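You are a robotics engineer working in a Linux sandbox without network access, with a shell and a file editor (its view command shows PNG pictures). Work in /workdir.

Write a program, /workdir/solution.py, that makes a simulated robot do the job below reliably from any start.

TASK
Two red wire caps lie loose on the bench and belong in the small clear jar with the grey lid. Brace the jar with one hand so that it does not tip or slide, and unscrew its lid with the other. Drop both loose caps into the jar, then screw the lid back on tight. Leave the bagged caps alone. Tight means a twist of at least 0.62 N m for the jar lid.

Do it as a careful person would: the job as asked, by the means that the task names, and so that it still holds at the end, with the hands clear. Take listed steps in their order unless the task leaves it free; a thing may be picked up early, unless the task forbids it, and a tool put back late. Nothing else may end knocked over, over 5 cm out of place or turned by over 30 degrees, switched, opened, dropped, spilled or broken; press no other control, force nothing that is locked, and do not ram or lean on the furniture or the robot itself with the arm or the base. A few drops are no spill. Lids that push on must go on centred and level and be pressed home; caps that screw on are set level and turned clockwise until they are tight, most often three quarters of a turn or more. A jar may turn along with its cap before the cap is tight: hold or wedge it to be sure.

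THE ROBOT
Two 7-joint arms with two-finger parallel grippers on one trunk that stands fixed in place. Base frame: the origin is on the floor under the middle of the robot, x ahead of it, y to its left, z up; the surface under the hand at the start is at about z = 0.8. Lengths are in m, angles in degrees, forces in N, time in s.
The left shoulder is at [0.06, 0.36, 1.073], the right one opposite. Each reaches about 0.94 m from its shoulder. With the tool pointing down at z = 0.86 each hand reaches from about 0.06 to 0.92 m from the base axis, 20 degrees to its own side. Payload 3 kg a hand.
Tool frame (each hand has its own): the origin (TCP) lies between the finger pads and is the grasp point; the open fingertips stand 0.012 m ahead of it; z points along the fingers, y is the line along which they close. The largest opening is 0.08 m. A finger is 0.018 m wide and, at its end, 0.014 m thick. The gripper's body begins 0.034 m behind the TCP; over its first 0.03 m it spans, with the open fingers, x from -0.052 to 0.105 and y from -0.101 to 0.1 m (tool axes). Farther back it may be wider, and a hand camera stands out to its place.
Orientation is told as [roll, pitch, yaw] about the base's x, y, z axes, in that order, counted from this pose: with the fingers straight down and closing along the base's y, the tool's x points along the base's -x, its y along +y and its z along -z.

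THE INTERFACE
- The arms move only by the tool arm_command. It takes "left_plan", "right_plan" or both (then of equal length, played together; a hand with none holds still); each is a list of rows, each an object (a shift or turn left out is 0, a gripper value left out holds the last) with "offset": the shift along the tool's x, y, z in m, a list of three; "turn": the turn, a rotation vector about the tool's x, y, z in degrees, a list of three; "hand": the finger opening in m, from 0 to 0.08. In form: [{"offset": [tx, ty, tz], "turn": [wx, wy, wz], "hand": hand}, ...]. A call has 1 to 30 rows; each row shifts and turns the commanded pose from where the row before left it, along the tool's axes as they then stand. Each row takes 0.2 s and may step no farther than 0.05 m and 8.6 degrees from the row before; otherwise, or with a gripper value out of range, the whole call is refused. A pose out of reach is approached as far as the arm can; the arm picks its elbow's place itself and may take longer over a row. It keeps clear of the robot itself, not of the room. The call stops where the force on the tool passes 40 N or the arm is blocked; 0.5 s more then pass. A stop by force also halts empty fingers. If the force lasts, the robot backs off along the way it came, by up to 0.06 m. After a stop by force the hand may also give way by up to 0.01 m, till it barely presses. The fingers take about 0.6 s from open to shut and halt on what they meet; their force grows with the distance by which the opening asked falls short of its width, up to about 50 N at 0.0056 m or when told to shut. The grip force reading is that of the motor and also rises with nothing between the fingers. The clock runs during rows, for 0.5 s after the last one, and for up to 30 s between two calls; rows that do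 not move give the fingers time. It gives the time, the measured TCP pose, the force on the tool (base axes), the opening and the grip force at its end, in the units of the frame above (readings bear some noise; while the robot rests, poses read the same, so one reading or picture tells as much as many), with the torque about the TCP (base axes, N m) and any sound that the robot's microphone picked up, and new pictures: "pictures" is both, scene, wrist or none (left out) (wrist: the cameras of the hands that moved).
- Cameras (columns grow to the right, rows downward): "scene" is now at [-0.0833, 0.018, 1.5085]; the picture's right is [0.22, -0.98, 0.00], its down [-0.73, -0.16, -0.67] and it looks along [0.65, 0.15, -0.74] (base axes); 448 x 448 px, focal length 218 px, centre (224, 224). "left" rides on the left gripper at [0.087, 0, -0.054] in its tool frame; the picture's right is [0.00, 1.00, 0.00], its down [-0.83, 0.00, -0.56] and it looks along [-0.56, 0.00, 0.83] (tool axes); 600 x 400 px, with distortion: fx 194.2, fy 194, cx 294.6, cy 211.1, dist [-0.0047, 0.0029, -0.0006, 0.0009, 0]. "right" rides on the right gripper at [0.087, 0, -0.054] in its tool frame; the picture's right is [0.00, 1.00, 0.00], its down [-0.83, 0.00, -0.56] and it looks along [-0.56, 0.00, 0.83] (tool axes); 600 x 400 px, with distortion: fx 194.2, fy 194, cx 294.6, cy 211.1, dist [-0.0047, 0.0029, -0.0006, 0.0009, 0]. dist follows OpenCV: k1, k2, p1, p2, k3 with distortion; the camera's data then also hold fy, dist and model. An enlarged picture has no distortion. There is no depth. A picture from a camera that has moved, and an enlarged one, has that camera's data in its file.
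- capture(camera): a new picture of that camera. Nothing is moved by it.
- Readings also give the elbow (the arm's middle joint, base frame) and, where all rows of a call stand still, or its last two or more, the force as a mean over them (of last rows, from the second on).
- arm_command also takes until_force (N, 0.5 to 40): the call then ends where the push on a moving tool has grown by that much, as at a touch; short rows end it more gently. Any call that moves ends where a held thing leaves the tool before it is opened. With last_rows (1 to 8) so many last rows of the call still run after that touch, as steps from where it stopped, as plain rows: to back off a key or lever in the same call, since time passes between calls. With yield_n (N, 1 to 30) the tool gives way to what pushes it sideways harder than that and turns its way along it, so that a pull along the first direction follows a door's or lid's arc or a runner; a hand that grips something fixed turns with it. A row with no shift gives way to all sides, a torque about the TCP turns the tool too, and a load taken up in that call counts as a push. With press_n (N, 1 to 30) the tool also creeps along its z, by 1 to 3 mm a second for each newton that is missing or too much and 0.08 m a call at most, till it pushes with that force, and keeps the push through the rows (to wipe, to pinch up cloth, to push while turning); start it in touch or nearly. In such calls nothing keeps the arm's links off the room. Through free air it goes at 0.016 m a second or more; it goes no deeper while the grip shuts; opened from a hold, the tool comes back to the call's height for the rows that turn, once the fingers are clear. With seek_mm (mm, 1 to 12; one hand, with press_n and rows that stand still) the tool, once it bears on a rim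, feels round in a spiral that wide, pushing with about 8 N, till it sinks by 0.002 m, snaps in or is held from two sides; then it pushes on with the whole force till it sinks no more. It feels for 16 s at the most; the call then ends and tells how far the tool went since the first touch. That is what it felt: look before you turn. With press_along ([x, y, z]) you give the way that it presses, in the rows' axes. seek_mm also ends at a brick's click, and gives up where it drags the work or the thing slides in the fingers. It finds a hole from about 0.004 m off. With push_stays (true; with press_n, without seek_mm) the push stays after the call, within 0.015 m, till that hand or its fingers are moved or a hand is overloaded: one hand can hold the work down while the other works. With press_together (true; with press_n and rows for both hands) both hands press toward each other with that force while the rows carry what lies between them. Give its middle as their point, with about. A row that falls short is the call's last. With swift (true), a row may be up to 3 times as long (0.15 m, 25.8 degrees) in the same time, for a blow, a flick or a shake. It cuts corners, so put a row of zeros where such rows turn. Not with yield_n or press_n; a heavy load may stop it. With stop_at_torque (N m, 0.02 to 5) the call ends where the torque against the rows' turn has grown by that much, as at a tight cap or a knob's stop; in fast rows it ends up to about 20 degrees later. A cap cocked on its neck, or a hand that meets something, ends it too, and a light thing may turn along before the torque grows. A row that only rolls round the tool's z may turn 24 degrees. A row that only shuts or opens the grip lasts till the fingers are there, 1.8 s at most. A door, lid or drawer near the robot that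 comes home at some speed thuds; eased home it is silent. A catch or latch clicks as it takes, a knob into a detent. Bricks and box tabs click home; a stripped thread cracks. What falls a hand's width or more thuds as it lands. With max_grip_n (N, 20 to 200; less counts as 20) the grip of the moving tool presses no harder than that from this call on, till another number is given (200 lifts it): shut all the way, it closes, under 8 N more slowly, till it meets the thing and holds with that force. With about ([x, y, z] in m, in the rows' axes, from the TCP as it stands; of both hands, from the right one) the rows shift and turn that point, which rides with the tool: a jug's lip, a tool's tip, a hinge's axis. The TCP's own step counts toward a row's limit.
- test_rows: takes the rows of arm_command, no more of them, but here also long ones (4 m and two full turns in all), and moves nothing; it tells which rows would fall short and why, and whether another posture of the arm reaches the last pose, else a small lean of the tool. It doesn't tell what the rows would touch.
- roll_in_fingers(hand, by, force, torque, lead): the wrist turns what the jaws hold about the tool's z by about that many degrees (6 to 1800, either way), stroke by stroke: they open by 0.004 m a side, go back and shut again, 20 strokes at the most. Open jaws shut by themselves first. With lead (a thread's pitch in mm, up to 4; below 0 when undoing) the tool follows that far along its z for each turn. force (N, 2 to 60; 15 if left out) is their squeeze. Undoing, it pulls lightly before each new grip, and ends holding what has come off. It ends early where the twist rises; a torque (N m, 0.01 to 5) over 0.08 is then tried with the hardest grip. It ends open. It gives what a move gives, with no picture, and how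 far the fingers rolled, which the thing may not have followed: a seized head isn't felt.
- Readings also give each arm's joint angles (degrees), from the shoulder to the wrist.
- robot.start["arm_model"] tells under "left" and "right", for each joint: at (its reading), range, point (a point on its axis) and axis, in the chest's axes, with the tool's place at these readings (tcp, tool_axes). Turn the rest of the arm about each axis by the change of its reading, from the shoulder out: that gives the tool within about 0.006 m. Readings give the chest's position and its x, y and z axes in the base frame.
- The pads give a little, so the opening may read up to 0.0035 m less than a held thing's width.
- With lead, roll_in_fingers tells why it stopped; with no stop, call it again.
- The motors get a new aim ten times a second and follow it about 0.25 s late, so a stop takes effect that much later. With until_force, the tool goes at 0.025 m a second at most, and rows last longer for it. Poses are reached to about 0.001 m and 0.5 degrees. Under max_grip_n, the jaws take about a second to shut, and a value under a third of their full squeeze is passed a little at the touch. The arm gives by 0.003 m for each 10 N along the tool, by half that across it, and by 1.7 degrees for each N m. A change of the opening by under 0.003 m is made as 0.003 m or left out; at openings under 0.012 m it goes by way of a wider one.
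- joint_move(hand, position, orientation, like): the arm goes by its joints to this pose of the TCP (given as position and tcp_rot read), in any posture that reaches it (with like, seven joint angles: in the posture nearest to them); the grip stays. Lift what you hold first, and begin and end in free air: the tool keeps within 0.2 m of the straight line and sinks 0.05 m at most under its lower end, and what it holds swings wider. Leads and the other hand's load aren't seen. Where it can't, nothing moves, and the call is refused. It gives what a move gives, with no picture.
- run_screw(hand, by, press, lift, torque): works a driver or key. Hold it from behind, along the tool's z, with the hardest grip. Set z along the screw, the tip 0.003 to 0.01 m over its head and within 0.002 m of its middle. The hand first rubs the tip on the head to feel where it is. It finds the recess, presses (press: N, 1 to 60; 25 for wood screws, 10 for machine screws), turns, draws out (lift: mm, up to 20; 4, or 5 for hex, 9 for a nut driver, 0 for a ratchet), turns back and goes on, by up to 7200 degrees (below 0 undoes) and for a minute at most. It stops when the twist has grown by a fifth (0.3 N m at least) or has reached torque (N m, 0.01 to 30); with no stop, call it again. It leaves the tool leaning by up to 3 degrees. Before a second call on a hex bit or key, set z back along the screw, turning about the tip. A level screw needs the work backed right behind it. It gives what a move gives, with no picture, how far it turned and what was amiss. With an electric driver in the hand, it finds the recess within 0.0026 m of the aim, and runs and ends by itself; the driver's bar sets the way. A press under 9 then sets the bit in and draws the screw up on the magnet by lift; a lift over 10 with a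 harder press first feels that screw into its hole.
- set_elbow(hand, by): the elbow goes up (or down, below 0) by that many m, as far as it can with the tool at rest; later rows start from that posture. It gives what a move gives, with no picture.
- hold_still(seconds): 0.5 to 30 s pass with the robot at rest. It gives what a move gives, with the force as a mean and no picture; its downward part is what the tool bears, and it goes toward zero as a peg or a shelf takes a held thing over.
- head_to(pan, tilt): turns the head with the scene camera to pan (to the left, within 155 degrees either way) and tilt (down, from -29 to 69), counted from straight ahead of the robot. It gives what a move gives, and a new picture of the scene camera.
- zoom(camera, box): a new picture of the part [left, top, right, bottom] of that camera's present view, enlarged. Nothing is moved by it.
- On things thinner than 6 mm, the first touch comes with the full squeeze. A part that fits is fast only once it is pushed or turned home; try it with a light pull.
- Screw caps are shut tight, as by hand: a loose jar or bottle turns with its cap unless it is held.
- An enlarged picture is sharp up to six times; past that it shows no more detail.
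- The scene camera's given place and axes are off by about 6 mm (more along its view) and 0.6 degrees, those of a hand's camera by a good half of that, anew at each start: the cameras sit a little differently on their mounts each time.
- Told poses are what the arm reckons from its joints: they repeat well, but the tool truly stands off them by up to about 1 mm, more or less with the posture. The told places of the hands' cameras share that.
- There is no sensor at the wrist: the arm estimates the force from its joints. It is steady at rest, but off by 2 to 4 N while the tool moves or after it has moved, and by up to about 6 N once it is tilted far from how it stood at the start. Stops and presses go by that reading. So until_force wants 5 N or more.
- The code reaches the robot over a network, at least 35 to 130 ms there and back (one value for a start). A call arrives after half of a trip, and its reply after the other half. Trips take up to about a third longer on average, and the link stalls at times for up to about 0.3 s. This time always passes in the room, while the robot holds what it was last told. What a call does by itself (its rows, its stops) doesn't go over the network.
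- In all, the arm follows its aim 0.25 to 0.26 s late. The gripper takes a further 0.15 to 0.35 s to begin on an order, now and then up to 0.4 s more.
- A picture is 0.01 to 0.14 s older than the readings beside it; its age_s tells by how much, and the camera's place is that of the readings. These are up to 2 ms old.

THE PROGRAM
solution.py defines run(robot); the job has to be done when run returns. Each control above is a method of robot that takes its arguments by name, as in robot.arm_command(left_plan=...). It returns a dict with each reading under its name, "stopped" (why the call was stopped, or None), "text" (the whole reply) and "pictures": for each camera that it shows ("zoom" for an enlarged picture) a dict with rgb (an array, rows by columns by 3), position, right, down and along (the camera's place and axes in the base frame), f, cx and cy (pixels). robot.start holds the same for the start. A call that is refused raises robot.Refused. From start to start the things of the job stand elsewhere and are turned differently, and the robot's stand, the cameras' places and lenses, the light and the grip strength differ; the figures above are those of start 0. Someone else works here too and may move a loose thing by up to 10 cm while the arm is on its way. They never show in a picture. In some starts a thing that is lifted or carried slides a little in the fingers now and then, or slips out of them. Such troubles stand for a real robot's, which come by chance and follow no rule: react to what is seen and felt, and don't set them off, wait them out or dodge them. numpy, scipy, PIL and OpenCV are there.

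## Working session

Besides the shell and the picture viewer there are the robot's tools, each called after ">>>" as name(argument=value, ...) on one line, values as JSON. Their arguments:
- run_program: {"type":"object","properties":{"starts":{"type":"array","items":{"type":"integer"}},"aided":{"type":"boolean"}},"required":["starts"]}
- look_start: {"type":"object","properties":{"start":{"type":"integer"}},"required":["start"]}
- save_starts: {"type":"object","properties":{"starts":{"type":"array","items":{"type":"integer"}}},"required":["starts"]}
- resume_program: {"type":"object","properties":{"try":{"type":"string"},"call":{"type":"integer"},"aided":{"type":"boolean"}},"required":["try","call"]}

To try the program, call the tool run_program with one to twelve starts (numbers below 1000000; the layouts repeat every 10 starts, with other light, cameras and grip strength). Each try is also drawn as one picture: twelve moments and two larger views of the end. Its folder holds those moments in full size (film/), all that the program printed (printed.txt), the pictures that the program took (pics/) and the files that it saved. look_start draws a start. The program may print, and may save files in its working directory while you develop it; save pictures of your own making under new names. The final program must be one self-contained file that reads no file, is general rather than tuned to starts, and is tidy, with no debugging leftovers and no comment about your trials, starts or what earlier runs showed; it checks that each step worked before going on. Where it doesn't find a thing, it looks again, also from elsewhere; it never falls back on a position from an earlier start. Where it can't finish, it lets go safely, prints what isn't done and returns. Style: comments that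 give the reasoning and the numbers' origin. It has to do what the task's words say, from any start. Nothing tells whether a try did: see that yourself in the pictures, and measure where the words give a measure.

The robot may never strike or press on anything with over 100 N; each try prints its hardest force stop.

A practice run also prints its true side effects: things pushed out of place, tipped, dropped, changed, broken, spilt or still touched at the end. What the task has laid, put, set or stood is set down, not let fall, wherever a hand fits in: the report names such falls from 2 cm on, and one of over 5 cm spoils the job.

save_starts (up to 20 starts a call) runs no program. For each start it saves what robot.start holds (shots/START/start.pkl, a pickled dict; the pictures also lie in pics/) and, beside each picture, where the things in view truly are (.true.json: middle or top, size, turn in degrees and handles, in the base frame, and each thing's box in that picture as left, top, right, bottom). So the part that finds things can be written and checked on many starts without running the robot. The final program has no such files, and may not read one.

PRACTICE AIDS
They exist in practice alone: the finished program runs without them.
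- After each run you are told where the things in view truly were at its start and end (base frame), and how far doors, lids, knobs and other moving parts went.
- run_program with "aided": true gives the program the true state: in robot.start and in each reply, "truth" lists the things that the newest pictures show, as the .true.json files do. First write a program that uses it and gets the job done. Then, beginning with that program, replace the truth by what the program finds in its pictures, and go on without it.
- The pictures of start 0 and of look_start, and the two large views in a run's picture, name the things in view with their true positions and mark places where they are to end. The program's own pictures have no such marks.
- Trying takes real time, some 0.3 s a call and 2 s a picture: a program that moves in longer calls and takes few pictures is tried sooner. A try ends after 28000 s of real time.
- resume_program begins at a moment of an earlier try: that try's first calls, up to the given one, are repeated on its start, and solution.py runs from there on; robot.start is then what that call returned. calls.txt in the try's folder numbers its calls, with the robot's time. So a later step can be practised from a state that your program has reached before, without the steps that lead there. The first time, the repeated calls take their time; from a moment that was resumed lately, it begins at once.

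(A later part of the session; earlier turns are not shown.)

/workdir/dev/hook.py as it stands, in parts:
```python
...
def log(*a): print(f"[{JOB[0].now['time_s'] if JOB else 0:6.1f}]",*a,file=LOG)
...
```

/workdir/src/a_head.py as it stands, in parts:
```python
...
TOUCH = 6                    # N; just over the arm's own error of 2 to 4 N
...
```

>>> run_program(starts=[101,102,103,104,105,106,107,108,109,110,115,118], aided=true)

```text
start 101: the program ran to its end; ended at 353 s after 251 calls; force stops 0; side effects: none; picture: runs/012_start101/film.png
truly, at the start (base frame, m): plastic jar middle [0.763, -0.117, 0.849], turned -156.0 degrees; wire cap middle [0.679, 0.259, 0.811], turned 62.0 degrees; wire cap middle [0.75, 0.31, 0.811], turned 164.0 degrees; jar lid middle [0.763, -0.117, 0.894], turned -156.0 degrees
truly, at the end (base frame, m): plastic jar middle [0.762, -0.116, 0.849], turned -155.0 degrees; wire cap middle [0.766, -0.129, 0.834], turned 40.0 degrees; wire cap middle [0.76, -0.102, 0.836], turned -45.0 degrees; jar lid middle [0.762, -0.116, 0.895], turned -76.0 degrees
Looking again, since the left hand did not get where it should (stopped in row 1 (left hand): the held thing left the tool; the commanded pose is now the measured one).
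Both caps are in the jar, and its lid is tight.
t 352.7 cpu 14

start 102: the program ran to its end; ended at 417 s after 252 calls; force stops 0; side effects: cap jar was pushed out of place; picture: runs/012_start102/film.png
truly, at the start (base frame, m): plastic jar middle [0.857, -0.044, 0.849], turned -34.0 degrees; wire cap middle [0.641, 0.358, 0.811], turned 179.0 degrees; wire cap middle [0.719, -0.038, 0.811], turned 44.0 degrees; cord hank middle [1.004, 0.165, 1.267], turned 90.0 degrees; cord hank middle [1.01, 0.273, 1.276], turned 90.0 degrees
truly, at the end (base frame, m): plastic jar middle [0.757, 0.079, 0.849], turned -34.0 degrees; wire cap middle [0.754, 0.069, 0.832], turned 161.0 degrees; wire cap middle [0.771, 0.065, 0.832], turned 30.0 degrees; jar lid middle [0.747, 0.091, 0.9], turned -68.0 degrees
Looking again, since the jar is not where it was.
Looking again, since the jar is not where it was.
Looking again, since the lid is not where it should be.
Looking again, since the lid is not where it should be.
Looking again, since the lid is not where it should be.
Looking again, since the lid is not where it should be.
Giving up, since the lid is nowhere to be seen.
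Not done: the lid is not screwed on tight; the jar is not back in its place.
t 416.4 cpu 51

start 103: the program ran to its end; ended at 326 s after 235 calls; force stops 0; side effects: none; picture: runs/012_start103/film.png
truly, at the start (base frame, m): plastic jar middle [0.53, -0.042, 0.849], turned -158.0 degrees; wire cap middle [0.613, 0.215, 0.811], turned -125.0 degrees; wire cap middle [0.659, 0.3, 0.811], turned 80.0 degrees; jar lid middle [0.53, -0.042, 0.894], turned -158.0 degrees
truly, at the end (base frame, m): plastic jar middle [0.529, -0.04, 0.849], turned -163.0 degrees; wire cap middle [0.514, -0.041, 0.832], turned -89.0 degrees; wire cap middle [0.544, -0.039, 0.834], turned 141.0 degrees; jar lid middle [0.529, -0.04, 0.895], turned -84.0 degrees
Looking again, since the cap is not where it was.
Both caps are in the jar, and its lid is tight.
t 325.7 cpu 14

start 104: the program ran to its end; ended at 287 s after 225 calls; force stops 0; side effects: none; picture: runs/012_start104/film.png
truly, at the start (base frame, m): plastic jar middle [0.465, 0.017, 0.849], turned 93.0 degrees; wire cap middle [0.627, 0.116, 0.811], turned 7.0 degrees; wire cap middle [0.719, 0.089, 0.811], turned 100.0 degrees; jar lid middle [0.465, 0.017, 0.894], turned 93.0 degrees; cord hank middle [0.967, -0.284, 1.274], turned 90.0 degrees; cord hank middle [0.955, -0.159, 1.28], turned 90.0 degrees; cord hank middle [0.96, 0.273, 1.276], turned 90.0 degrees; cord hank middle [0.954, 0.165, 1.267], turned 90.0 degrees; cord hank middle [0.965, -0.452, 1.269], turned 90.0 degrees; cord hank middle [0.963, 0.396, 1.264], turned 90.0 degrees
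truly, at the end (base frame, m): plastic jar middle [0.464, 0.013, 0.849], turned 99.0 degrees; wire cap middle [0.477, 0.012, 0.833], turned 47.0 degrees; wire cap middle [0.443, 0.007, 0.834], turned 127.0 degrees; jar lid middle [0.464, 0.013, 0.895], turned 162.0 degrees
Both caps are in the jar, and its lid is tight.
t 287.1 cpu 14

start 105: the program ran to its end; ended at 288 s after 225 calls; force stops 0; side effects: none; picture: runs/012_start105/film.png
truly, at the start (base frame, m): plastic jar middle [0.557, -0.05, 0.849], turned 88.0 degrees; wire cap middle [0.638, 0.232, 0.811], turned -162.0 degrees; wire cap middle [0.826, 0.193, 0.811], turned -27.0 degrees; jar lid middle [0.557, -0.05, 0.894], turned 88.0 degrees; cord hank middle [0.96, 0.223, 1.276], turned 90.0 degrees; cord hank middle [0.954, 0.115, 1.267], turned 90.0 degrees; cord hank middle [0.963, 0.347, 1.264], turned 90.0 degrees; cord hank middle [0.955, 0.005, 1.273], turned 90.0 degrees; cord hank middle [0.955, -0.208, 1.28], turned 90.0 degrees; sleeve snip middle [0.717, -0.421, 0.801], turned 154.0 degrees; cord hank middle [0.968, -0.333, 1.274], turned 90.0 degrees; pump cord middle [1.072, 0.214, 1.027]; cord hank middle [0.954, -0.101, 1.27], turned 90.0 degrees; pump cord middle [1.052, 0.126, 0.969]; cord hank middle [0.968, 0.501, 1.259], turned 90.0 degrees
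truly, at the end (base frame, m): plastic jar middle [0.561, -0.053, 0.849], turned 90.0 degrees; wire cap middle [0.562, -0.065, 0.835], turned -157.0 degrees; wire cap middle [0.552, -0.037, 0.833], turned 16.0 degrees; jar lid middle [0.561, -0.053, 0.895], turned 166.0 degrees
Both caps are in the jar, and its lid is tight.
t 288.1 cpu 12

start 106: the program ran to its end; ended at 408 s after 303 calls; force stops 0; side effects: none; picture: runs/012_start106/film.png
truly, at the start (base frame, m): plastic jar middle [0.56, -0.21, 0.849], turned -13.0 degrees; wire cap middle [0.779, 0.171, 0.811], turned 76.0 degrees; wire cap middle [0.793, -0.019, 0.811], turned -47.0 degrees; jar lid middle [0.56, -0.21, 0.894], turned -13.0 degrees; cord hank middle [1.004, 0.165, 1.267], turned 90.0 degrees; cord hank middle [1.005, 0.055, 1.273], turned 90.0 degrees; cord hank middle [1.01, 0.273, 1.276], turned 90.0 degrees; cord hank middle [1.004, -0.051, 1.27], turned 90.0 degrees
truly, at the end (base frame, m): plastic jar middle [0.561, -0.211, 0.849], turned -14.0 degrees; wire cap middle [0.573, -0.224, 0.832], turned 44.0 degrees; wire cap middle [0.582, -0.21, 0.831], turned -54.0 degrees; jar lid middle [0.561, -0.211, 0.895], turned -159.0 degrees
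Both caps are in the jar, and its lid is tight.
t 408.1 cpu 18

start 107: the program ran to its end; ended at 302 s after 221 calls; force stops 0; side effects: none; picture: runs/012_start107/film.png
truly, at the start (base frame, m): plastic jar middle [0.76, 0.103, 0.849], turned -157.0 degrees; wire cap middle [0.65, 0.321, 0.811], turned 48.0 degrees; wire cap middle [0.578, 0.175, 0.811], turned -11.0 degrees; jar lid middle [0.76, 0.103, 0.894], turned -157.0 degrees
truly, at the end (base frame, m): plastic jar middle [0.761, 0.103, 0.849], turned -157.0 degrees; wire cap middle [0.768, 0.095, 0.833], turned 42.0 degrees; wire cap middle [0.75, 0.089, 0.833], turned -20.0 degrees; jar lid middle [0.761, 0.103, 0.895], turned -83.0 degrees
Both caps are in the jar, and its lid is tight.
t 301.5 cpu 13

start 108: the program ran to its end; ended at 311 s after 228 calls; force stops 0; side effects: none; picture: runs/012_start108/film.png
truly, at the start (base frame, m): plastic jar middle [0.698, 0.015, 0.849], turned -95.0 degrees; wire cap middle [0.49, 0.134, 0.811], turned -115.0 degrees; wire cap middle [0.654, 0.378, 0.811], turned 61.0 degrees; jar lid middle [0.698, 0.015, 0.894], turned -95.0 degrees; cord hank middle [1.013, 0.347, 1.264], turned 90.0 degrees; cord hank middle [1.01, 0.223, 1.276], turned 90.0 degrees; cord hank middle [1.004, 0.115, 1.267], turned 90.0 degrees
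truly, at the end (base frame, m): plastic jar middle [0.695, 0.012, 0.849], turned -95.0 degrees; wire cap middle [0.705, -0.006, 0.833], turned -158.0 degrees; wire cap middle [0.692, 0.001, 0.831], turned -11.0 degrees; jar lid middle [0.695, 0.012, 0.895], turned -13.0 degrees
Both caps are in the jar, and its lid is tight.
t 310.9 cpu 25

start 109: the program ran to its end; ended at 295 s after 220 calls; force stops 0; side effects: none; picture: runs/012_start109/film.png
truly, at the start (base frame, m): plastic jar middle [0.551, -0.059, 0.849], turned 10.0 degrees; wire cap middle [0.777, 0.163, 0.811], turned -53.0 degrees; wire cap middle [0.563, 0.063, 0.811], turned 58.0 degrees; jar lid middle [0.551, -0.059, 0.894], turned 10.0 degrees
truly, at the end (base frame, m): plastic jar middle [0.552, -0.059, 0.849], turned 10.0 degrees; wire cap middle [0.536, -0.073, 0.837], turned -72.0 degrees; wire cap middle [0.565, -0.05, 0.833], turned 120.0 degrees; jar lid middle [0.552, -0.059, 0.895], turned 93.0 degrees
Both caps are in the jar, and its lid is tight.
t 294.9 cpu 11

start 110: the program ran to its end; ended at 378 s after 280 calls; force stops 0; side effects: none; picture: runs/012_start110/film.png
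truly, at the start (base frame, m): plastic jar middle [0.663, -0.162, 0.849], turned 78.0 degrees; wire cap middle [0.544, 0.478, 0.811], turned -49.0 degrees; wire cap middle [0.747, 0.234, 0.811], turned 141.0 degrees; jar lid middle [0.663, -0.162, 0.894], turned 78.0 degrees; cord hank middle [1.004, 0.215, 1.267], turned 90.0 degrees; cord hank middle [1.01, 0.323, 1.276], turned 90.0 degrees; cord hank middle [1.005, 0.105, 1.273], turned 90.0 degrees
truly, at the end (base frame, m): plastic jar middle [0.662, -0.163, 0.849], turned 79.0 degrees; wire cap middle [0.656, -0.185, 0.836], turned -133.0 degrees; wire cap middle [0.67, -0.162, 0.834], turned 34.0 degrees; jar lid middle [0.662, -0.163, 0.895], turned -135.0 degrees
Looking again, since the left hand did not get where it should (stopped in row 2 (left hand): the held thing left the tool; the commanded pose is now the measured one).
Looking again, since the left hand did not get where it should (stopped in row 17 (left hand): the held thing left the tool; the commanded pose is now the measured one).
Both caps are in the jar, and its lid is tight.
t 378.3 cpu 19

start 115: the program ran to its end; ended at 1352 s after 820 calls; force stops 1, the hardest at 40 N; side effects: none; picture: runs/012_start115/film.png
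truly, at the start (base frame, m): plastic jar middle [0.557, -0.05, 0.849], turned 88.0 degrees; wire cap middle [0.638, 0.232, 0.811], turned -162.0 degrees; wire cap middle [0.826, 0.193, 0.811], turned -27.0 degrees; jar lid middle [0.557, -0.05, 0.894], turned 88.0 degrees; cord hank middle [0.96, 0.223, 1.276], turned 90.0 degrees; cord hank middle [0.955, -0.209, 1.28], turned 90.0 degrees; cord hank middle [0.954, 0.115, 1.267], turned 90.0 degrees; cord hank middle [0.954, -0.101, 1.27], turned 90.0 degrees; cord hank middle [0.963, 0.346, 1.264], turned 90.0 degrees; cord hank middle [0.967, -0.334, 1.274], turned 90.0 degrees
truly, at the end (base frame, m): plastic jar middle [0.548, -0.057, 0.849], turned 91.0 degrees; wire cap middle [0.542, -0.042, 0.827], turned -166.0 degrees; wire cap middle [0.558, -0.039, 0.828], turned -7.0 degrees
Looking again, since the jar is not where it was.
Looking again, since the lid is not in the grip.
Looking again, since the lid is not where it should be.
Looking again, since the lid is not where it should be.
Looking again, since the lid is not where it should be.
Looking again, since the lid is not where it should be.
Looking again, since the lid is not where it should be.
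Looking again, since the lid is not where it should be.
Looking again, since the lid is not where it should be.
Looking again, since the lid is not where it should be.
Looking again, since the lid is not where it should be.
Looking again, since the lid is not where it should be.
Looking again, since the lid is not where it should be.
Looking again, since the lid is not where it should be.
Looking again, since the lid is not where it should be.
Looking again, since the lid is not where it should be.
Giving up, since there were too many setbacks.
Not done: the lid is not screwed on tight.
t 1351.5 cpu 118

start 118: the program ran to its end; ended at 292 s after 221 calls; force stops 0; side effects: none; picture: runs/012_start118/film.png
truly, at the start (base frame, m): plastic jar middle [0.698, 0.015, 0.849], turned -95.0 degrees; wire cap middle [0.49, 0.134, 0.811], turned -115.0 degrees; wire cap middle [0.654, 0.378, 0.811], turned 61.0 degrees; jar lid middle [0.698, 0.015, 0.894], turned -95.0 degrees
truly, at the end (base frame, m): plastic jar middle [0.702, 0.011, 0.849], turned -93.0 degrees; wire cap middle [0.695, -0.004, 0.832], turned -171.0 degrees; wire cap middle [0.707, 0.026, 0.834], turned -4.0 degrees; jar lid middle [0.702, 0.011, 0.895], turned -13.0 degrees
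Both caps are in the jar, and its lid is tight.
t 292.3 cpu 15
```

```bash
cd /workdir; cat > dev/lg.sh <<'EOF'
#!/bin/sh
sed -E 's/^ [-0-9. \/]+\[/[/; s/stopped in row/row/; s/the force on the tool changed by as much as was asked; the c[a-z]*/TOUCH/; s/; the commanded[a-z ]*//; s/ [0-9.]+s$//; s/true yaw/ty/g' runs/$1/log.txt | cut -c1-${2:-200}
EOF
chmod +x dev/lg.sh; dev/lg.sh 012_start102 | grep -n "" | sed -n '10,200p' | grep -vE "unscrew|UB|plan_|find_caps|find_jar" | cut -c1-190
```

```text
13:[  44.5] #10 find_round pick_up jar [ 0.8569 -0.0433] sc 0.94 err [-0.1  0.7] ty -34.0 tilt 0
14:[  45.9] #11 find_round pick_up jar [ 0.8571 -0.0433] sc 0.75 err [0.1 0.7] ty -34.0 tilt 0
15:[  50.6]    grip pick_up left  [ 0.8573 -0.0425  0.8997] 0.0706 F [1.1, 0.6, -1.2]  
16:[  57.5]    glide set_down left row 6 (left hand): TOUCH [0.7599 0.0792 0.9   ] 0.0706 F [1.6, -0.3, -1.5]  
17:[  58.7]    release set_down left  [0.7599 0.0792 0.8999] 0.0801 F [1.8, -0.3, -1.7]  
18:[  63.9] == survey
21:[  63.9] == open_jar
24:[  63.9] == brace
26:[  72.2] #15 find_round brace jar [0.7585 0.0776] sc 0.86 err [-0.5 -1.4] ty -34.0 tilt 0
27:[  76.9] #16 find_round brace jar None sc 0.49 
28:[  76.9] !! brace Again('the jar is not where it was')
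29:[  76.9] !! open_jar Again('the jar is not where it was')
30:[  76.9] == recover
31:[  84.6] == survey
34:[  84.6] == open_jar
36:[  84.6] == brace
38:[  92.8] #20 find_round brace jar [0.7582 0.0776] sc 0.84 err [-0.8 -1.4] ty -34.0 tilt 0
39:[  95.7] #21 find_round brace jar [0.7576 0.0765] sc 0.57 err [-1.4 -2.5] ty -34.0 tilt 0
40:[  97.5] #22 find_round brace jar [0.7572 0.0765] sc 0.52 err [-1.8 -2.5] ty -34.0 tilt 0
41:[ 101.6]    grip brace right  [0.7587 0.0708 0.8584] 0.0692 F [1.4, 1.0, 1.8]  
42:[ 101.6] #23 find_round brace jar None sc 0.43 
43:[ 101.6] !! brace Again('the jar is not where it was')
44:[ 101.6] !! open_jar Again('the jar is not where it was')
45:[ 101.6] == recover
46:[ 104.0] #24 find_lid_close [0.7572 0.0799] h -1.5 sl 0.3 sc 0.93 n 1 err [-0.8  0.9 -1.8] ty -34.0 tilt 0 jar [0.758, 0.079] -34.0
47:[ 104.0] == open_jar
49:[ 104.0] == brace
50:[ 108.6] #25 find_lid_close [0.7571 0.0798] h -1.5 sl 0.2 sc 0.85 n 1 err [-0.9  0.8 -1.8] ty -34.0 tilt 0 jar [0.758, 0.079] -34.0
54:[ 120.1] #26 find_lid_close [0.7575 0.0798] h -0.9 sl 0.1 sc 0.78 n 1 err [-0.5  0.8 -1.2] ty 33.0 tilt 0 jar [0.758, 0.079] -34.0
58:[ 128.4] #27 find_lid_close [0.7573 0.0797] h -0.1 sl 0.2 sc 0.77 n 1 err [-0.7  0.7 -1.4] ty 101.0 tilt 0 jar [0.758, 0.079] -34.0
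62:[ 136.7] #28 find_lid_close [0.7572 0.0801] h 0.6 sl 0.1 sc 0.74 n 1 err [-0.8  1.1 -1.6] ty 169.0 tilt 0 jar [0.758, 0.079] -34.0
66:[ 145.1] #29 find_lid_close [0.7577 0.08  ] h 1.4 sl 0.6 sc 0.70 n 1 err [-0.3  1.  -1.8] ty -123.0 tilt 0 jar [0.758, 0.079] -34.0
70:[ 161.5]    glide set_down left  [0.7369 0.2344 0.8148] 0.0711 F [-1.3, 1.3, 0.9] tw -0.11 
71:[ 162.5]    release set_down left  [0.7372 0.2346 0.8148] 0.0798 F [0.3, 1.3, 0.8] tw -0.11 
72:[ 167.4] == unbrace
76:[ 175.9] == survey
78:[ 175.9] #31 find_lid [0.7362 0.2326] sc [0.96 0.88] err [-0.8 -1.4] ty -88.0 tilt 0
80:[ 175.9] == fetch_cap
84:[ 190.2]    grip grip_cap right  [ 0.7187 -0.0375  0.8136] 0.009 F [-1.0, -1.7, -0.5]  
85:[ 194.9] #34 find_round g jar [0.758  0.0786] sc 0.85 err [ 0.  -0.4] ty -34.0 tilt 0
86:[ 205.8] == survey
88:[ 205.8] #36 find_lid [0.7361 0.2328] sc [0.96 0.86] err [-0.9 -1.2] ty -88.0 tilt 0
90:[ 205.8] == fetch_cap
94:[ 219.1]    grip grip_cap left  [0.6401 0.358  0.814 ] 0.0092 F [0.9, 0.4, 0.3]  
95:[ 226.3] #39 find_round g jar [0.7578 0.0794] sc 0.76 err [-0.2  0.4] ty -34.0 tilt 0
96:[ 237.2] == survey
98:[ 237.2] #41 find_lid [0.737  0.2327] sc [0.96 0.87] err [ 0.  -1.3] ty -88.0 tilt 0
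100:[ 237.2] == close_jar
102:[ 237.2] == brace
104:[ 247.9] #43 find_round brace jar [0.7576 0.0764] sc 0.72 err [-0.4 -2.6] ty -34.0 tilt 0
105:[ 251.7] #44 find_round brace jar [0.7577 0.0739] sc 0.67 err [-0.3 -5.1] ty -34.0 tilt 0
106:[ 253.5] #45 find_round brace jar [0.7574 0.0783] sc 0.80 err [-0.6 -0.7] ty -34.0 tilt 0
107:[ 257.7]    grip brace right  [0.758  0.073  0.8576] 0.0692 F [-0.3, 3.8, 1.5]  
108:[ 257.7] #46 find_round brace jar [0.7574 0.079 ] sc 0.85 err [0.4 0. ] ty -34.0 tilt 0
109:[ 262.2] #47 find_round pick_up lid [0.7374 0.2333] sc 0.97 err [ 0.4 -0.7] ty -88.0 tilt 0
110:[ 263.4] #48 find_round pick_up lid [0.737  0.2339] sc 0.96 err [ 0.  -0.1] ty -88.0 tilt 0
111:[ 268.1]    grip pick_up left  [0.737  0.2337 0.8162] 0.0711 F [0.7, 1.8, -1.5] tw -0.33 
112:[ 273.9] #49 find_lid_close [0.7574 0.0809] h 22.9 sl 0.3 sc 0.69 n 1 err [-0.6  0.9 -1.3] ty -54.0 tilt 0 jar [0.757, 0.079] -34.0
113:[ 275.8] #50 find_lid_close [0.7572 0.0782] h 18.2 sl 0.2 sc 0.73 n 1 err [-0.8  1.2 -2.1] ty -54.0 tilt 0 jar [0.757, 0.079] -34.0
114:[ 279.0]    glide set_down left row 7 (left hand): TOUCH [0.7576 0.0784 0.9142] 0.0711 F [1.0, 1.6, -1.6] tw -0.27 
115:[ 280.2]    release set_down left  [0.7576 0.0784 0.9142] 0.0801 F [1.3, 1.4, -2.5] tw -0.28 
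116:[ 280.2] #51 find_lid_close [0.7468 0.0885] h -0.3 sl 11.4 sc 0.43 n 13 err [-0.2 -2.5 -5.6] ty -68.0 tilt 21 jar [0.757, 0.079] -34.0
117:[ 284.3] #52 find_lid_close None 0.50
118:[ 284.3] !! close_jar Again('the lid is not where it should be')
119:[ 284.3] == recover
120:[ 292.9] #53 find_lid_close [0.7487 0.0885] h 0.4 sl 16.8 sc 0.44 n 13 err [ 1.7 -2.5 -4.9] ty -68.0 tilt 21 jar [0.757, 0.079] -34.0
121:[ 292.9] == close_jar
122:[ 292.9] == brace
123:[ 299.4] #54 find_lid_close [0.745  0.0915] h -5.0 sl 10.0 sc 0.43 n 13 err [ -2.    1.5 -10.2] ty -68.0 tilt 21 jar [0.757, 0.079] -34.0
124:[ 305.8] #55 find_lid_close None 0.60
125:[ 305.8] !! close_jar Again('the lid is not where it should be')
126:[ 305.8] == recover
127:[ 314.2] #56 find_lid_close [0.7488 0.0883] h 0.5 sl 16.7 sc 0.44 n 13 err [ 1.8 -2.7 -4.8] ty -68.0 tilt 21 jar [0.757, 0.079] -34.0
128:[ 314.2] == close_jar
129:[ 314.2] == brace
130:[ 320.7] #57 find_lid_close None 0.40
131:[ 320.7] !! close_jar Again('the lid is not where it should be')
132:[ 320.7] == recover
133:[ 329.4] #58 find_lid_close [0.7493 0.088 ] h 1.7 sl 15.1 sc 0.42 n 13 err [ 2.3 -3.  -3.5] ty -68.0 tilt 21 jar [0.757, 0.079] -34.0
134:[ 329.4] == close_jar
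135:[ 329.4] == brace
136:[ 336.2] #59 find_lid_close None 0.44
137:[ 336.2] !! close_jar Again('the lid is not where it should be')
138:[ 336.2] == recover
139:[ 344.9] #60 find_lid_close None 0.42
140:[ 344.9] == unbrace
144:[ 356.0] == survey
146:[ 356.0] #62 find_lid None sc [0.61 0.54] 
149:[ 365.0] #64 find_lid None sc [0.61 0.54 0.41 0.4 ] 
152:[ 377.9] #66 find_lid None sc [0.61 0.54 0.41 0.4  0.32 0.39] 
155:[ 392.3] #68 find_lid None sc [0.61 0.54 0.41 0.4  0.32 0.39 0.61 0.33] 
158:[ 408.8] #70 find_lid None sc [0.61 0.54 0.41 0.4  0.32 0.39 0.61 0.33 0.63 0.58] 
160:[ 408.8] !! survey Trouble('the lid is nowhere to be seen')
161:[ 408.8] == recover
```

```bash
cd /workdir && dev/lg.sh 012_start115 | grep -vE "UB|plan_|find_caps|find_jar" | head -75 | cut -c1-190
```

```text
[  19.3] #3 fit_mount [-4.5 -3.4  6.2] [0.35 0.4  0.45]
[  35.6] #7 fit_mount [ 4.2  1.9 -2.8] [ 0.32 -0.09  0.59]
[  35.6] == survey
[  35.6] == open_jar
[  35.6] == brace
[  44.5] #11 find_round brace jar [ 0.5572 -0.0507] sc 0.76 err [ 0.2 -0.7] ty 88.0 tilt 0
[  47.2] #12 find_round brace jar [ 0.5578 -0.0519] sc 0.61 err [ 0.8 -1.9] ty 88.0 tilt 0
[  48.9] #13 find_round brace jar [ 0.5563 -0.0515] sc 0.60 err [-0.7 -1.5] ty 88.0 tilt 0
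[  52.6]    grip brace right  [ 0.5558 -0.0573  0.8574] 0.0707 F [1.8, -2.8, -1.2]  
[  52.6] #14 find_round brace jar None sc 0.42 
[  52.6] !! brace Again('the jar is not where it was')
[  52.6] !! open_jar Again('the jar is not where it was')
[  52.6] == recover
[  54.8] #15 find_lid_close [ 0.5564 -0.0495] h -1.3 sl 0.5 sc 0.71 n 1 err [ 0.4  0.5 -1.6] ty 88.0 tilt 0 jar [0.556, -0.05] 88.0
[  54.8] == open_jar
[  54.8] == brace
[  59.2] #16 find_lid_close [ 0.5563 -0.0493] h -1.4 sl 0.1 sc 0.79 n 1 err [ 0.3  0.7 -1.7] ty 88.0 tilt 0 jar [0.556, -0.05] 88.0
[  64.8]    grip unscrew left  [ 0.5564 -0.0487  0.9031] 0.0707 F [2.3, 0.8, 0.7] tw -0.33 
[  67.3]    glide unscrew left  [ 0.5558 -0.0496  0.9037] 0.0707 F [-1.9, 2.3, -0.5] tw -0.13 
[  68.3]    release unscrew left  [ 0.5562 -0.0499  0.904 ] 0.0799 F [0.9, -0.5, -1.7] tw -0.17 
[  68.3] #17 find_lid_close [ 0.5562 -0.0493] h -0.4 sl 0.5 sc 0.65 n 1 err [ 0.2  0.7 -0.6] ty 156.0 tilt 0 jar [0.556, -0.05] 88.0
[  73.4]    grip unscrew left  [ 0.5565 -0.0491  0.9048] 0.0704 F [1.1, 1.9, -1.9] tw -0.30 
[  76.0]    glide unscrew left  [ 0.556  -0.0496  0.9053] 0.0704 F [-1.8, 3.0, -1.0] tw -0.20 
[  77.1]    release unscrew left  [ 0.5559 -0.0495  0.9055] 0.0799 F [-0.5, 0.7, -1.9] tw -0.21 
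[  77.1] #18 find_lid_close [ 0.5565 -0.0495] h 0.4 sl 0.4 sc 0.67 n 1 err [ 0.5  0.5 -0.8] ty -136.0 tilt 0 jar [0.556, -0.05] 88.0
[  81.5]    grip unscrew left  [ 0.5567 -0.0492  0.9044] 0.0711 F [2.2, 0.2, 0.0] tw -0.24 
[  84.1]    glide unscrew left  [ 0.556  -0.0489  0.9054] 0.0711 F [-1.6, 1.3, -3.4] tw -0.25 
[  85.2]    release unscrew left  [ 0.5571 -0.0499  0.9059] 0.0799 F [-0.7, 1.3, -1.9] tw -0.13 
[  85.2] #19 find_lid_close [ 0.5563 -0.0494] h 1.2 sl 0.7 sc 0.67 n 1 err [ 0.3  0.6 -1.1] ty -69.0 tilt 0 jar [0.556, -0.05] 88.0
[  89.6]    grip unscrew left  [ 0.5561 -0.0489  0.9057] 0.0704 F [2.0, 0.1, -0.2] tw -0.34 
[  92.2]    glide unscrew left  [ 0.5559 -0.0496  0.9066] 0.0704 F [-1.1, 2.7, -0.3] tw -0.18 
[  93.3]    release unscrew left  [ 0.5558 -0.05    0.9065] 0.0799 F [1.0, 1.0, -1.0] tw -0.19 
[  93.3] #20 find_lid_close [ 0.5562 -0.0495] h 2.0 sl 0.7 sc 0.73 n 1 err [ 0.2  0.5 -1.3] ty 0.0 tilt 1 jar [0.556, -0.05] 88.0
[  98.3]    grip unscrew left  [ 0.5556 -0.05    0.9065] 0.0707 F [-0.5, 1.1, -0.6] tw -0.29 
[ 100.9]    glide unscrew left  [ 0.5565 -0.0492  0.9082] 0.0707 F [-1.1, -0.9, -0.5] tw -0.23 
[ 102.9]    glide unscrew left  [ 0.556  -0.0506  0.9279] 0.0707 F [1.0, 0.5, -2.2] tw -0.28 
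[ 109.5]    glide set_down left  [0.5652 0.1085 0.8156] 0.0707 F [0.9, 0.8, 3.7] tw -0.28 
[ 111.0]    release set_down left  [0.5652 0.1087 0.8156] 0.0799 F [1.8, 1.1, -0.7] tw -0.32 
[ 115.7] == unbrace
[ 123.2] == survey
[ 123.2] #22 find_lid [0.5641 0.1094] sc [0.98 0.94] err [-0.9  0.4] ty 33.0 tilt 0
[ 123.2] == fetch_cap
[ 135.5]    grip grip_cap left  [0.6378 0.2323 0.8142] 0.0088 F [1.5, 1.7, 1.6]  
[ 142.3] #25 find_round g jar [ 0.5514 -0.0516] sc 0.85 err [-0.6  0.4] ty 86.0 tilt 0
[ 151.8] == survey
[ 151.8] #27 find_lid [0.5644 0.1091] sc [0.98 0.93] err [-0.6  0.1] ty 33.0 tilt 0
[ 151.8] == fetch_cap
[ 168.5]    grip grip_cap left  [0.8251 0.1937 0.8141] 0.0088 F [1.2, 1.7, 0.5]  
[ 175.9] #30 find_round g jar [ 0.5521 -0.052 ] sc 0.84 err [0.1 0. ] ty 86.0 tilt 0
[ 185.3] == survey
[ 185.3] #32 find_lid [0.565 0.109] sc [0.98 0.94] err [-0.  0.] ty 33.0 tilt 0
[ 185.3] == close_jar
[ 185.3] == brace
[ 194.0] #34 find_round brace jar [ 0.5518 -0.0537] sc 0.68 err [-0.2 -1.7] ty 86.0 tilt 0
[ 196.7] #35 find_round brace jar [ 0.5522 -0.0557] sc 0.68 err [ 0.2 -3.7] ty 86.0 tilt 0
[ 198.3] #36 find_round brace jar [ 0.5519 -0.0531] sc 0.76 err [-0.1 -1.1] ty 86.0 tilt 0
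[ 202.3]    grip brace right  [ 0.5517 -0.0591  0.8582] 0.0707 F [0.6, -1.3, -1.0]  
[ 202.3] #37 find_round brace jar [ 0.5522 -0.0527] sc 0.83 err [ 0.2 -0.7] ty 86.0 tilt 0
[ 206.6] #38 find_round pick_up lid [0.5651 0.1091] sc 0.98 err [0.1 0.1] ty 33.0 tilt 0
[ 207.6] #39 find_round pick_up lid [0.5649 0.1087] sc 0.96 err [-0.1 -0.3] ty 33.0 tilt 0
[ 211.7]    grip pick_up left  [0.5644 0.1089 0.8166] 0.0707 F [0.1, 2.1, -0.1] tw -0.32 
[ 216.7] #40 find_lid_close [ 0.5531 -0.0522] h 23.3 sl 0.4 sc 0.63 n 1 err [ 1.1  0.8 -0.9] ty 68.0 tilt 1 jar [0.552, -0.052] 86.0
[ 217.8] #41 find_lid_close [ 0.5525 -0.053 ] h 19.0 sl 1.9 sc 0.58 n 1 err [ 0.5  0.  -0.2] ty 68.0 tilt 1 jar [0.552, -0.052] 86.0
[ 222.0]    glide set_down left row 6 (left hand): TOUCH [ 0.5511 -0.0539  0.9145] 0.0707 F [-0.4, 1.2, -0.4] tw -0.30 
[ 222.9]    release set_down left  [ 0.5511 -0.0539  0.9144] 0.0799 F [-0.3, 0.9, -1.1] tw -0.32 
[ 222.9] #42 find_lid_close [ 0.5483 -0.0558] h 11.9 sl 5.3 sc 0.49 n 13 err [-1.7 -2.8  5.7] ty 68.0 tilt 9 jar [0.552, -0.052] 86.0
[ 226.3] #43 find_lid_close [ 0.547  -0.0573] h 12.5 sl 2.1 sc 0.51 n 13 err [-3.  -4.3  6.2] ty 68.0 tilt 9 jar [0.552, -0.052] 86.0
[ 234.6]    grip unscrew left  [ 0.547  -0.0572  0.9166] 0.07 F [1.0, 1.0, 0.3] tw -0.35 
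[ 237.2]    glide unscrew left  [ 0.5486 -0.0589  0.9214] 0.07 F [6.5, -3.1, 1.4] tw -0.43 
[ 238.5]    glide unscrew left row 3 (left hand): TOUCH [ 0.5475 -0.0571  0.9225] 0.07 F [4.0, 0.2, -0.6] tw -0.30 
[ 239.4]    glide unscrew left  [ 0.5471 -0.057   0.9207] 0.07 F [4.8, 0.9, 5.2] tw -0.21 
[ 241.0]    release unscrew left  [ 0.5471 -0.0569  0.9204] 0.0799 F [0.8, 1.4, -0.1] tw -0.26 
[ 241.0] #44 find_lid_close [ 0.5432 -0.0556] h 12.2 sl 9.7 sc 0.42 n 13 err [-0.8 -3.6  5.9] ty 135.0 tilt 15 jar [0.549, -0.048] 87.0
[ 247.9]    grip unscrew left  [ 0.5435 -0.0556  0.9174] 0.07 F [0.4, 1.6, 0.4] tw -0.35 
[ 250.5]    glide unscrew left  [ 0.5467 -0.0581  0.9229] 0.07 F [8.5, -4.8, 4.1] tw -0.53 
```

```bash
cd /workdir && for s in 101 103 104 105 106 107 108 109 110 118; do echo "--- $s"; dev/lg.sh 012_start$s | awk '/== close_jar/{f=1} f' | grep -E "find_lid_close|set_down|find_round brace|!!" | awk '/find_round/{a=$0; next} {if(a){print a; a=""}; print}' | head -$([ $s = 106 ] && echo 18 || echo 6) | grep -v release | cut -c10-175; done
```

```text
--- 101
#42 find_round brace jar [ 0.7606 -0.1174] sc 0.85 err [-1.4 -0.4] ty -155.0 tilt 0
#45 find_lid_close [ 0.7596 -0.1184] h 23.9 sl 0.1 sc 0.65 n 1 err [-0.4 -0.4 -0.4] ty -175.0 tilt 1 jar [0.762, -0.117] -155.0
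#46 find_lid_close [ 0.7603 -0.1177] h 18.3 sl 0.4 sc 0.75 n 1 err [-0.7 -1.7 -0.9] ty -175.0 tilt 1 jar [0.762, -0.117] -155.0
   glide set_down right row 8 (right hand): the force on the tool changed by as much as was asked; the  [ 0.7615 -0.1159  0.9061] 0.07 F [-1.9, -0.5, 1.8] tw 0.12 
#47 find_lid_close [ 0.7605 -0.1173] h 1.3 sl 0.6 sc 0.68 n 1 err [-1.5 -1.3 -2. ] ty -175.0 tilt 0 jar [0.762, -0.116] -155.0
--- 103
#40 find_round brace jar [ 0.5294 -0.0418] sc 0.89 err [-0.6  0.2] ty -159.0 tilt 0
#43 find_lid_close [ 0.5287 -0.0408] h 24.9 sl 0.5 sc 0.62 n 1 err [-0.3  0.2 -0.3] ty -177.0 tilt 0 jar [0.529, -0.042] -159.0
#44 find_lid_close [ 0.5297 -0.0419] h 18.8 sl 0.3 sc 0.67 n 1 err [-0.3  0.1 -0.4] ty -177.0 tilt 0 jar [0.529, -0.042] -159.0
   glide set_down left row 8 (left hand): TOUCH [ 0.5294 -0.0428  0.9065] 0.0706 F [1.1, -3.2, 1.5] tw -0.17 
#45 find_lid_close [ 0.5294 -0.0419] h 2.5 sl 0.6 sc 0.69 n 1 err [ 0.4  0.1 -0.8] ty -177.0 tilt 0 jar [0.529, -0.042] -159.0
--- 104
#36 find_round brace jar [0.4642 0.0131] sc 0.83 err [0.2 0.1] ty 99.0 tilt 0
#39 find_lid_close [0.4645 0.0124] h 24.2 sl 0.2 sc 0.59 n 1 err [-0.5 -0.6 -0. ] ty 72.0 tilt 0 jar [0.464, 0.013] 99.0
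#40 find_lid_close [0.4639 0.0126] h 18.1 sl 0.4 sc 0.56 n 1 err [-1.1 -0.4 -1.2] ty 72.0 tilt 0 jar [0.464, 0.013] 99.0
   glide set_down right row 6 (right hand): the force on the tool changed by as much as was asked; the  [0.4654 0.0148 0.9148] 0.0709 F [-0.9, -0.4, 1.8] tw -0.07 
#41 find_lid_close [0.4637 0.0127] h 2.2 sl 1.1 sc 0.60 n 1 err [-1.3 -0.3 -1.1] ty 67.0 tilt 0 jar [0.465, 0.013] 99.0
--- 105
#36 find_round brace jar [ 0.5587 -0.0501] sc 0.79 err [ 0.7 -0.1] ty 88.0 tilt 0
#39 find_lid_close [ 0.559  -0.0506] h 24.7 sl 0.4 sc 0.66 n 1 err [1.  0.4 0.4] ty 68.0 tilt 0 jar [0.558, -0.05] 88.0
#40 find_lid_close [ 0.5593 -0.0505] h 19.1 sl 1.3 sc 0.62 n 1 err [ 1.3 -0.5  0.8] ty 67.0 tilt 1 jar [0.558, -0.05] 88.0
   glide set_down left row 8 (left hand): TOUCH [ 0.5576 -0.0491  0.9071] 0.0707 F [0.6, 0.4, 1.7] tw -0.03 
#41 find_lid_close [ 0.5584 -0.0502] h 3.3 sl 0.1 sc 0.72 n 1 err [ 0.4 -0.2  0. ] ty 67.0 tilt 0 jar [0.558, -0.051] 88.0
--- 106
#36 find_round brace jar [ 0.5604 -0.2105] sc 0.82 err [-0.6 -0.5] ty -13.0 tilt 0
#39 find_lid_close [ 0.5617 -0.2112] h 24.4 sl 0.6 sc 0.66 n 1 err [-0.3  0.8  0.2] ty -32.0 tilt 0 jar [0.561, -0.21] -13.0
#40 find_lid_close [ 0.5607 -0.2106] h 19.0 sl 0.1 sc 0.64 n 1 err [-0.3 -0.6 -0.3] ty -32.0 tilt 0 jar [0.56, -0.21] -13.0
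   glide set_down left row 8 (left hand): TOUCH [ 0.5599 -0.2091  0.9074] 0.0701 F [-2.1, 1.8, 3.0] tw 0.08 
#41 find_lid_close [ 0.5605 -0.2108] h 2.7 sl 0.4 sc 0.62 n 1 err [-0.5  0.2 -0.6] ty -33.0 tilt 0 jar [0.561, -0.211] -14.0
#42 find_lid_close [ 0.5603 -0.2115] h 1.8 sl 2.7 sc 0.63 n 12 err [-0.7 -0.5 -0.4] ty -101.0 tilt 0 jar [0.561, -0.211] -14.0
#43 find_lid_close [ 0.5605 -0.2107] h 1.1 sl 0.5 sc 0.59 n 1 err [-0.5  0.3 -0.1] ty -168.0 tilt 0 jar [0.561, -0.211] -14.0
#44 find_lid_close [ 0.5602 -0.2113] h 0.1 sl 3.0 sc 0.60 n 12 err [-0.8 -0.3 -0.1] ty 124.0 tilt 0 jar [0.561, -0.211] -14.0
#45 find_lid_close [ 0.5606 -0.2109] h 0.2 sl 0.5 sc 0.60 n 1 err [-0.4  0.1 -0. ] ty 124.0 tilt 0 jar [0.561, -0.211] -14.0
#46 find_lid_close [ 0.5602 -0.2115] h 0.8 sl 2.6 sc 0.64 n 1 err [-0.8 -0.5 -0.5] ty -168.0 tilt 0 jar [0.561, -0.211] -14.0
#47 find_lid_close [ 0.5608 -0.211 ] h 1.8 sl 0.3 sc 0.63 n 1 err [-0.2  0.  -0.4] ty -100.0 tilt 0 jar [0.561, -0.211] -14.0
#48 find_lid_close [ 0.5601 -0.2117] h 2.2 sl 2.6 sc 0.61 n 1 err [-0.9 -0.7 -1.1] ty -32.0 tilt 0 jar [0.561, -0.211] -14.0
#49 find_lid_close [ 0.5604 -0.2112] h 2.5 sl 1.0 sc 0.56 n 1 err [ 0.4 -0.2 -0.7] ty 36.0 tilt 0 jar [0.561, -0.211] -14.0
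#50 find_lid_close [ 0.5603 -0.2118] h 23.8 sl 0.8 sc 0.69 n 1 err [ 0.3  0.2 -0.5] ty 104.0 tilt 0 jar [0.561, -0.211] -14.0
#51 find_lid_close [ 0.5603 -0.2108] h 18.6 sl 0.8 sc 0.68 n 1 err [ 0.3  0.2 -0.6] ty 104.0 tilt 0 jar [0.561, -0.211] -14.0
   glide set_down left row 8 (left hand): TOUCH [ 0.5606 -0.211   0.9065] 0.071 F [-0.8, 1.7, 1.9] tw 0.09 
--- 107
#36 find_round brace jar [0.7602 0.1035] sc 0.88 err [0.2 0.5] ty -157.0 tilt 0
#39 find_lid_close [0.7596 0.1054] h 25.8 sl 0.9 sc 0.69 n 1 err [-0.4  1.4  0.5] ty 180.0 tilt 0 jar [0.76, 0.103] -157.0
#40 find_lid_close [0.76   0.1022] h 17.1 sl 1.0 sc 0.69 n 1 err [-0.   0.2 -0.2] ty 180.0 tilt 0 jar [0.76, 0.103] -157.0
   glide set_down left row 8 (left hand): TOUCH [0.7604 0.1028 0.9067] 0.0701 F [-1.9, 0.0, 2.1] tw -0.14 
#41 find_lid_close [0.7604 0.1036] h 2.5 sl 0.2 sc 0.63 n 1 err [ 0.4  0.6 -0.7] ty 179.0 tilt 0 jar [0.761, 0.103] -157.0
--- 108
#36 find_round brace jar [0.6992 0.0162] sc 0.87 err [0.2 0.2] ty -95.0 tilt 1
#39 find_lid_close [0.6993 0.0163] h 23.4 sl 1.4 sc 0.65 n 1 err [ 0.3  0.3 -0.9] ty -115.0 tilt 0 jar [0.699, 0.016] -95.0
#40 find_lid_close [0.7   0.017] h 18.5 sl 0.6 sc 0.60 n 1 err [ 0.   1.  -0.7] ty -115.0 tilt 0 jar [0.699, 0.016] -95.0
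   glide set_down left row 7 (left hand): TOUCH [0.6984 0.0154 0.9153] 0.0709 F [0.1, -0.3, -0.2] tw 0.32 
#41 find_lid_close [0.6986 0.0174] h 2.8 sl 0.9 sc 0.51 n 13 err [-0.4  0.4 -0.4] ty -107.0 tilt 1 jar [0.699, 0.016] -95.0
--- 109
#36 find_round brace jar [ 0.5521 -0.0586] sc 0.89 err [0.1 0.4] ty 10.0 tilt 0
#39 find_lid_close [ 0.5509 -0.0578] h 24.8 sl 0.8 sc 0.61 n 1 err [-0.1  0.2  0.5] ty -7.0 tilt 0 jar [0.552, -0.059] 10.0
#40 find_lid_close [ 0.5519 -0.0582] h 18.8 sl 0.5 sc 0.72 n 1 err [-0.1 -0.2 -0.5] ty -7.0 tilt 0 jar [0.552, -0.059] 10.0
   glide set_down left row 8 (left hand): TOUCH [ 0.5526 -0.0601  0.9074] 0.0702 F [-0.6, -1.7, -2.7] tw 0.16 
#41 find_lid_close [ 0.5516 -0.0597] h 4.0 sl 1.4 sc 0.71 n 1 err [-0.4 -0.7  0.8] ty -6.0 tilt 0 jar [0.552, -0.059] 10.0
--- 110
#46 find_round brace jar [ 0.6614 -0.1623] sc 0.83 err [-0.6  0.7] ty 79.0 tilt 0
#49 find_lid_close [ 0.66   -0.1618] h 24.4 sl 2.1 sc 0.64 n 1 err [-1.  -0.8  0.2] ty 60.0 tilt 0 jar [0.662, -0.163] 79.0
#50 find_lid_close [ 0.6618 -0.1618] h 17.9 sl 0.4 sc 0.67 n 1 err [-1.2 -0.8 -0.4] ty 60.0 tilt 0 jar [0.662, -0.163] 79.0
   glide set_down right row 6 (right hand): the force on the tool changed by as much as was asked; the  [ 0.6628 -0.1627  0.9142] 0.0706 F [-0.9, -0.9, -0.1] tw 0.23 
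#51 find_lid_close [ 0.6614 -0.1631] h 5.8 sl 4.2 sc 0.60 n 12 err [-0.6 -2.1 -0.5] ty 60.0 tilt 7 jar [0.662, -0.163] 79.0
--- 118
#36 find_round brace jar [0.7015 0.0117] sc 0.80 err [-0.5  0.7] ty -93.0 tilt 0
#39 find_lid_close [0.7009 0.0118] h 24.7 sl 0.0 sc 0.56 n 1 err [-0.1  0.8 -0.5] ty -116.0 tilt 1 jar [0.702, 0.012] -93.0
#40 find_lid_close [0.7019 0.0109] h 18.7 sl 1.2 sc 0.58 n 1 err [-0.1  0.9 -0.5] ty -116.0 tilt 1 jar [0.702, 0.012] -93.0
   glide set_down left row 8 (left hand): TOUCH [0.7019 0.0124 0.9071] 0.0707 F [-0.9, 0.6, 1.7] tw -0.04 
#41 find_lid_close [0.7017 0.0125] h 2.6 sl 0.3 sc 0.66 n 1 err [-0.3  0.5 -0.6] ty -115.0 tilt 0 jar [0.702, 0.011] -93.0
```

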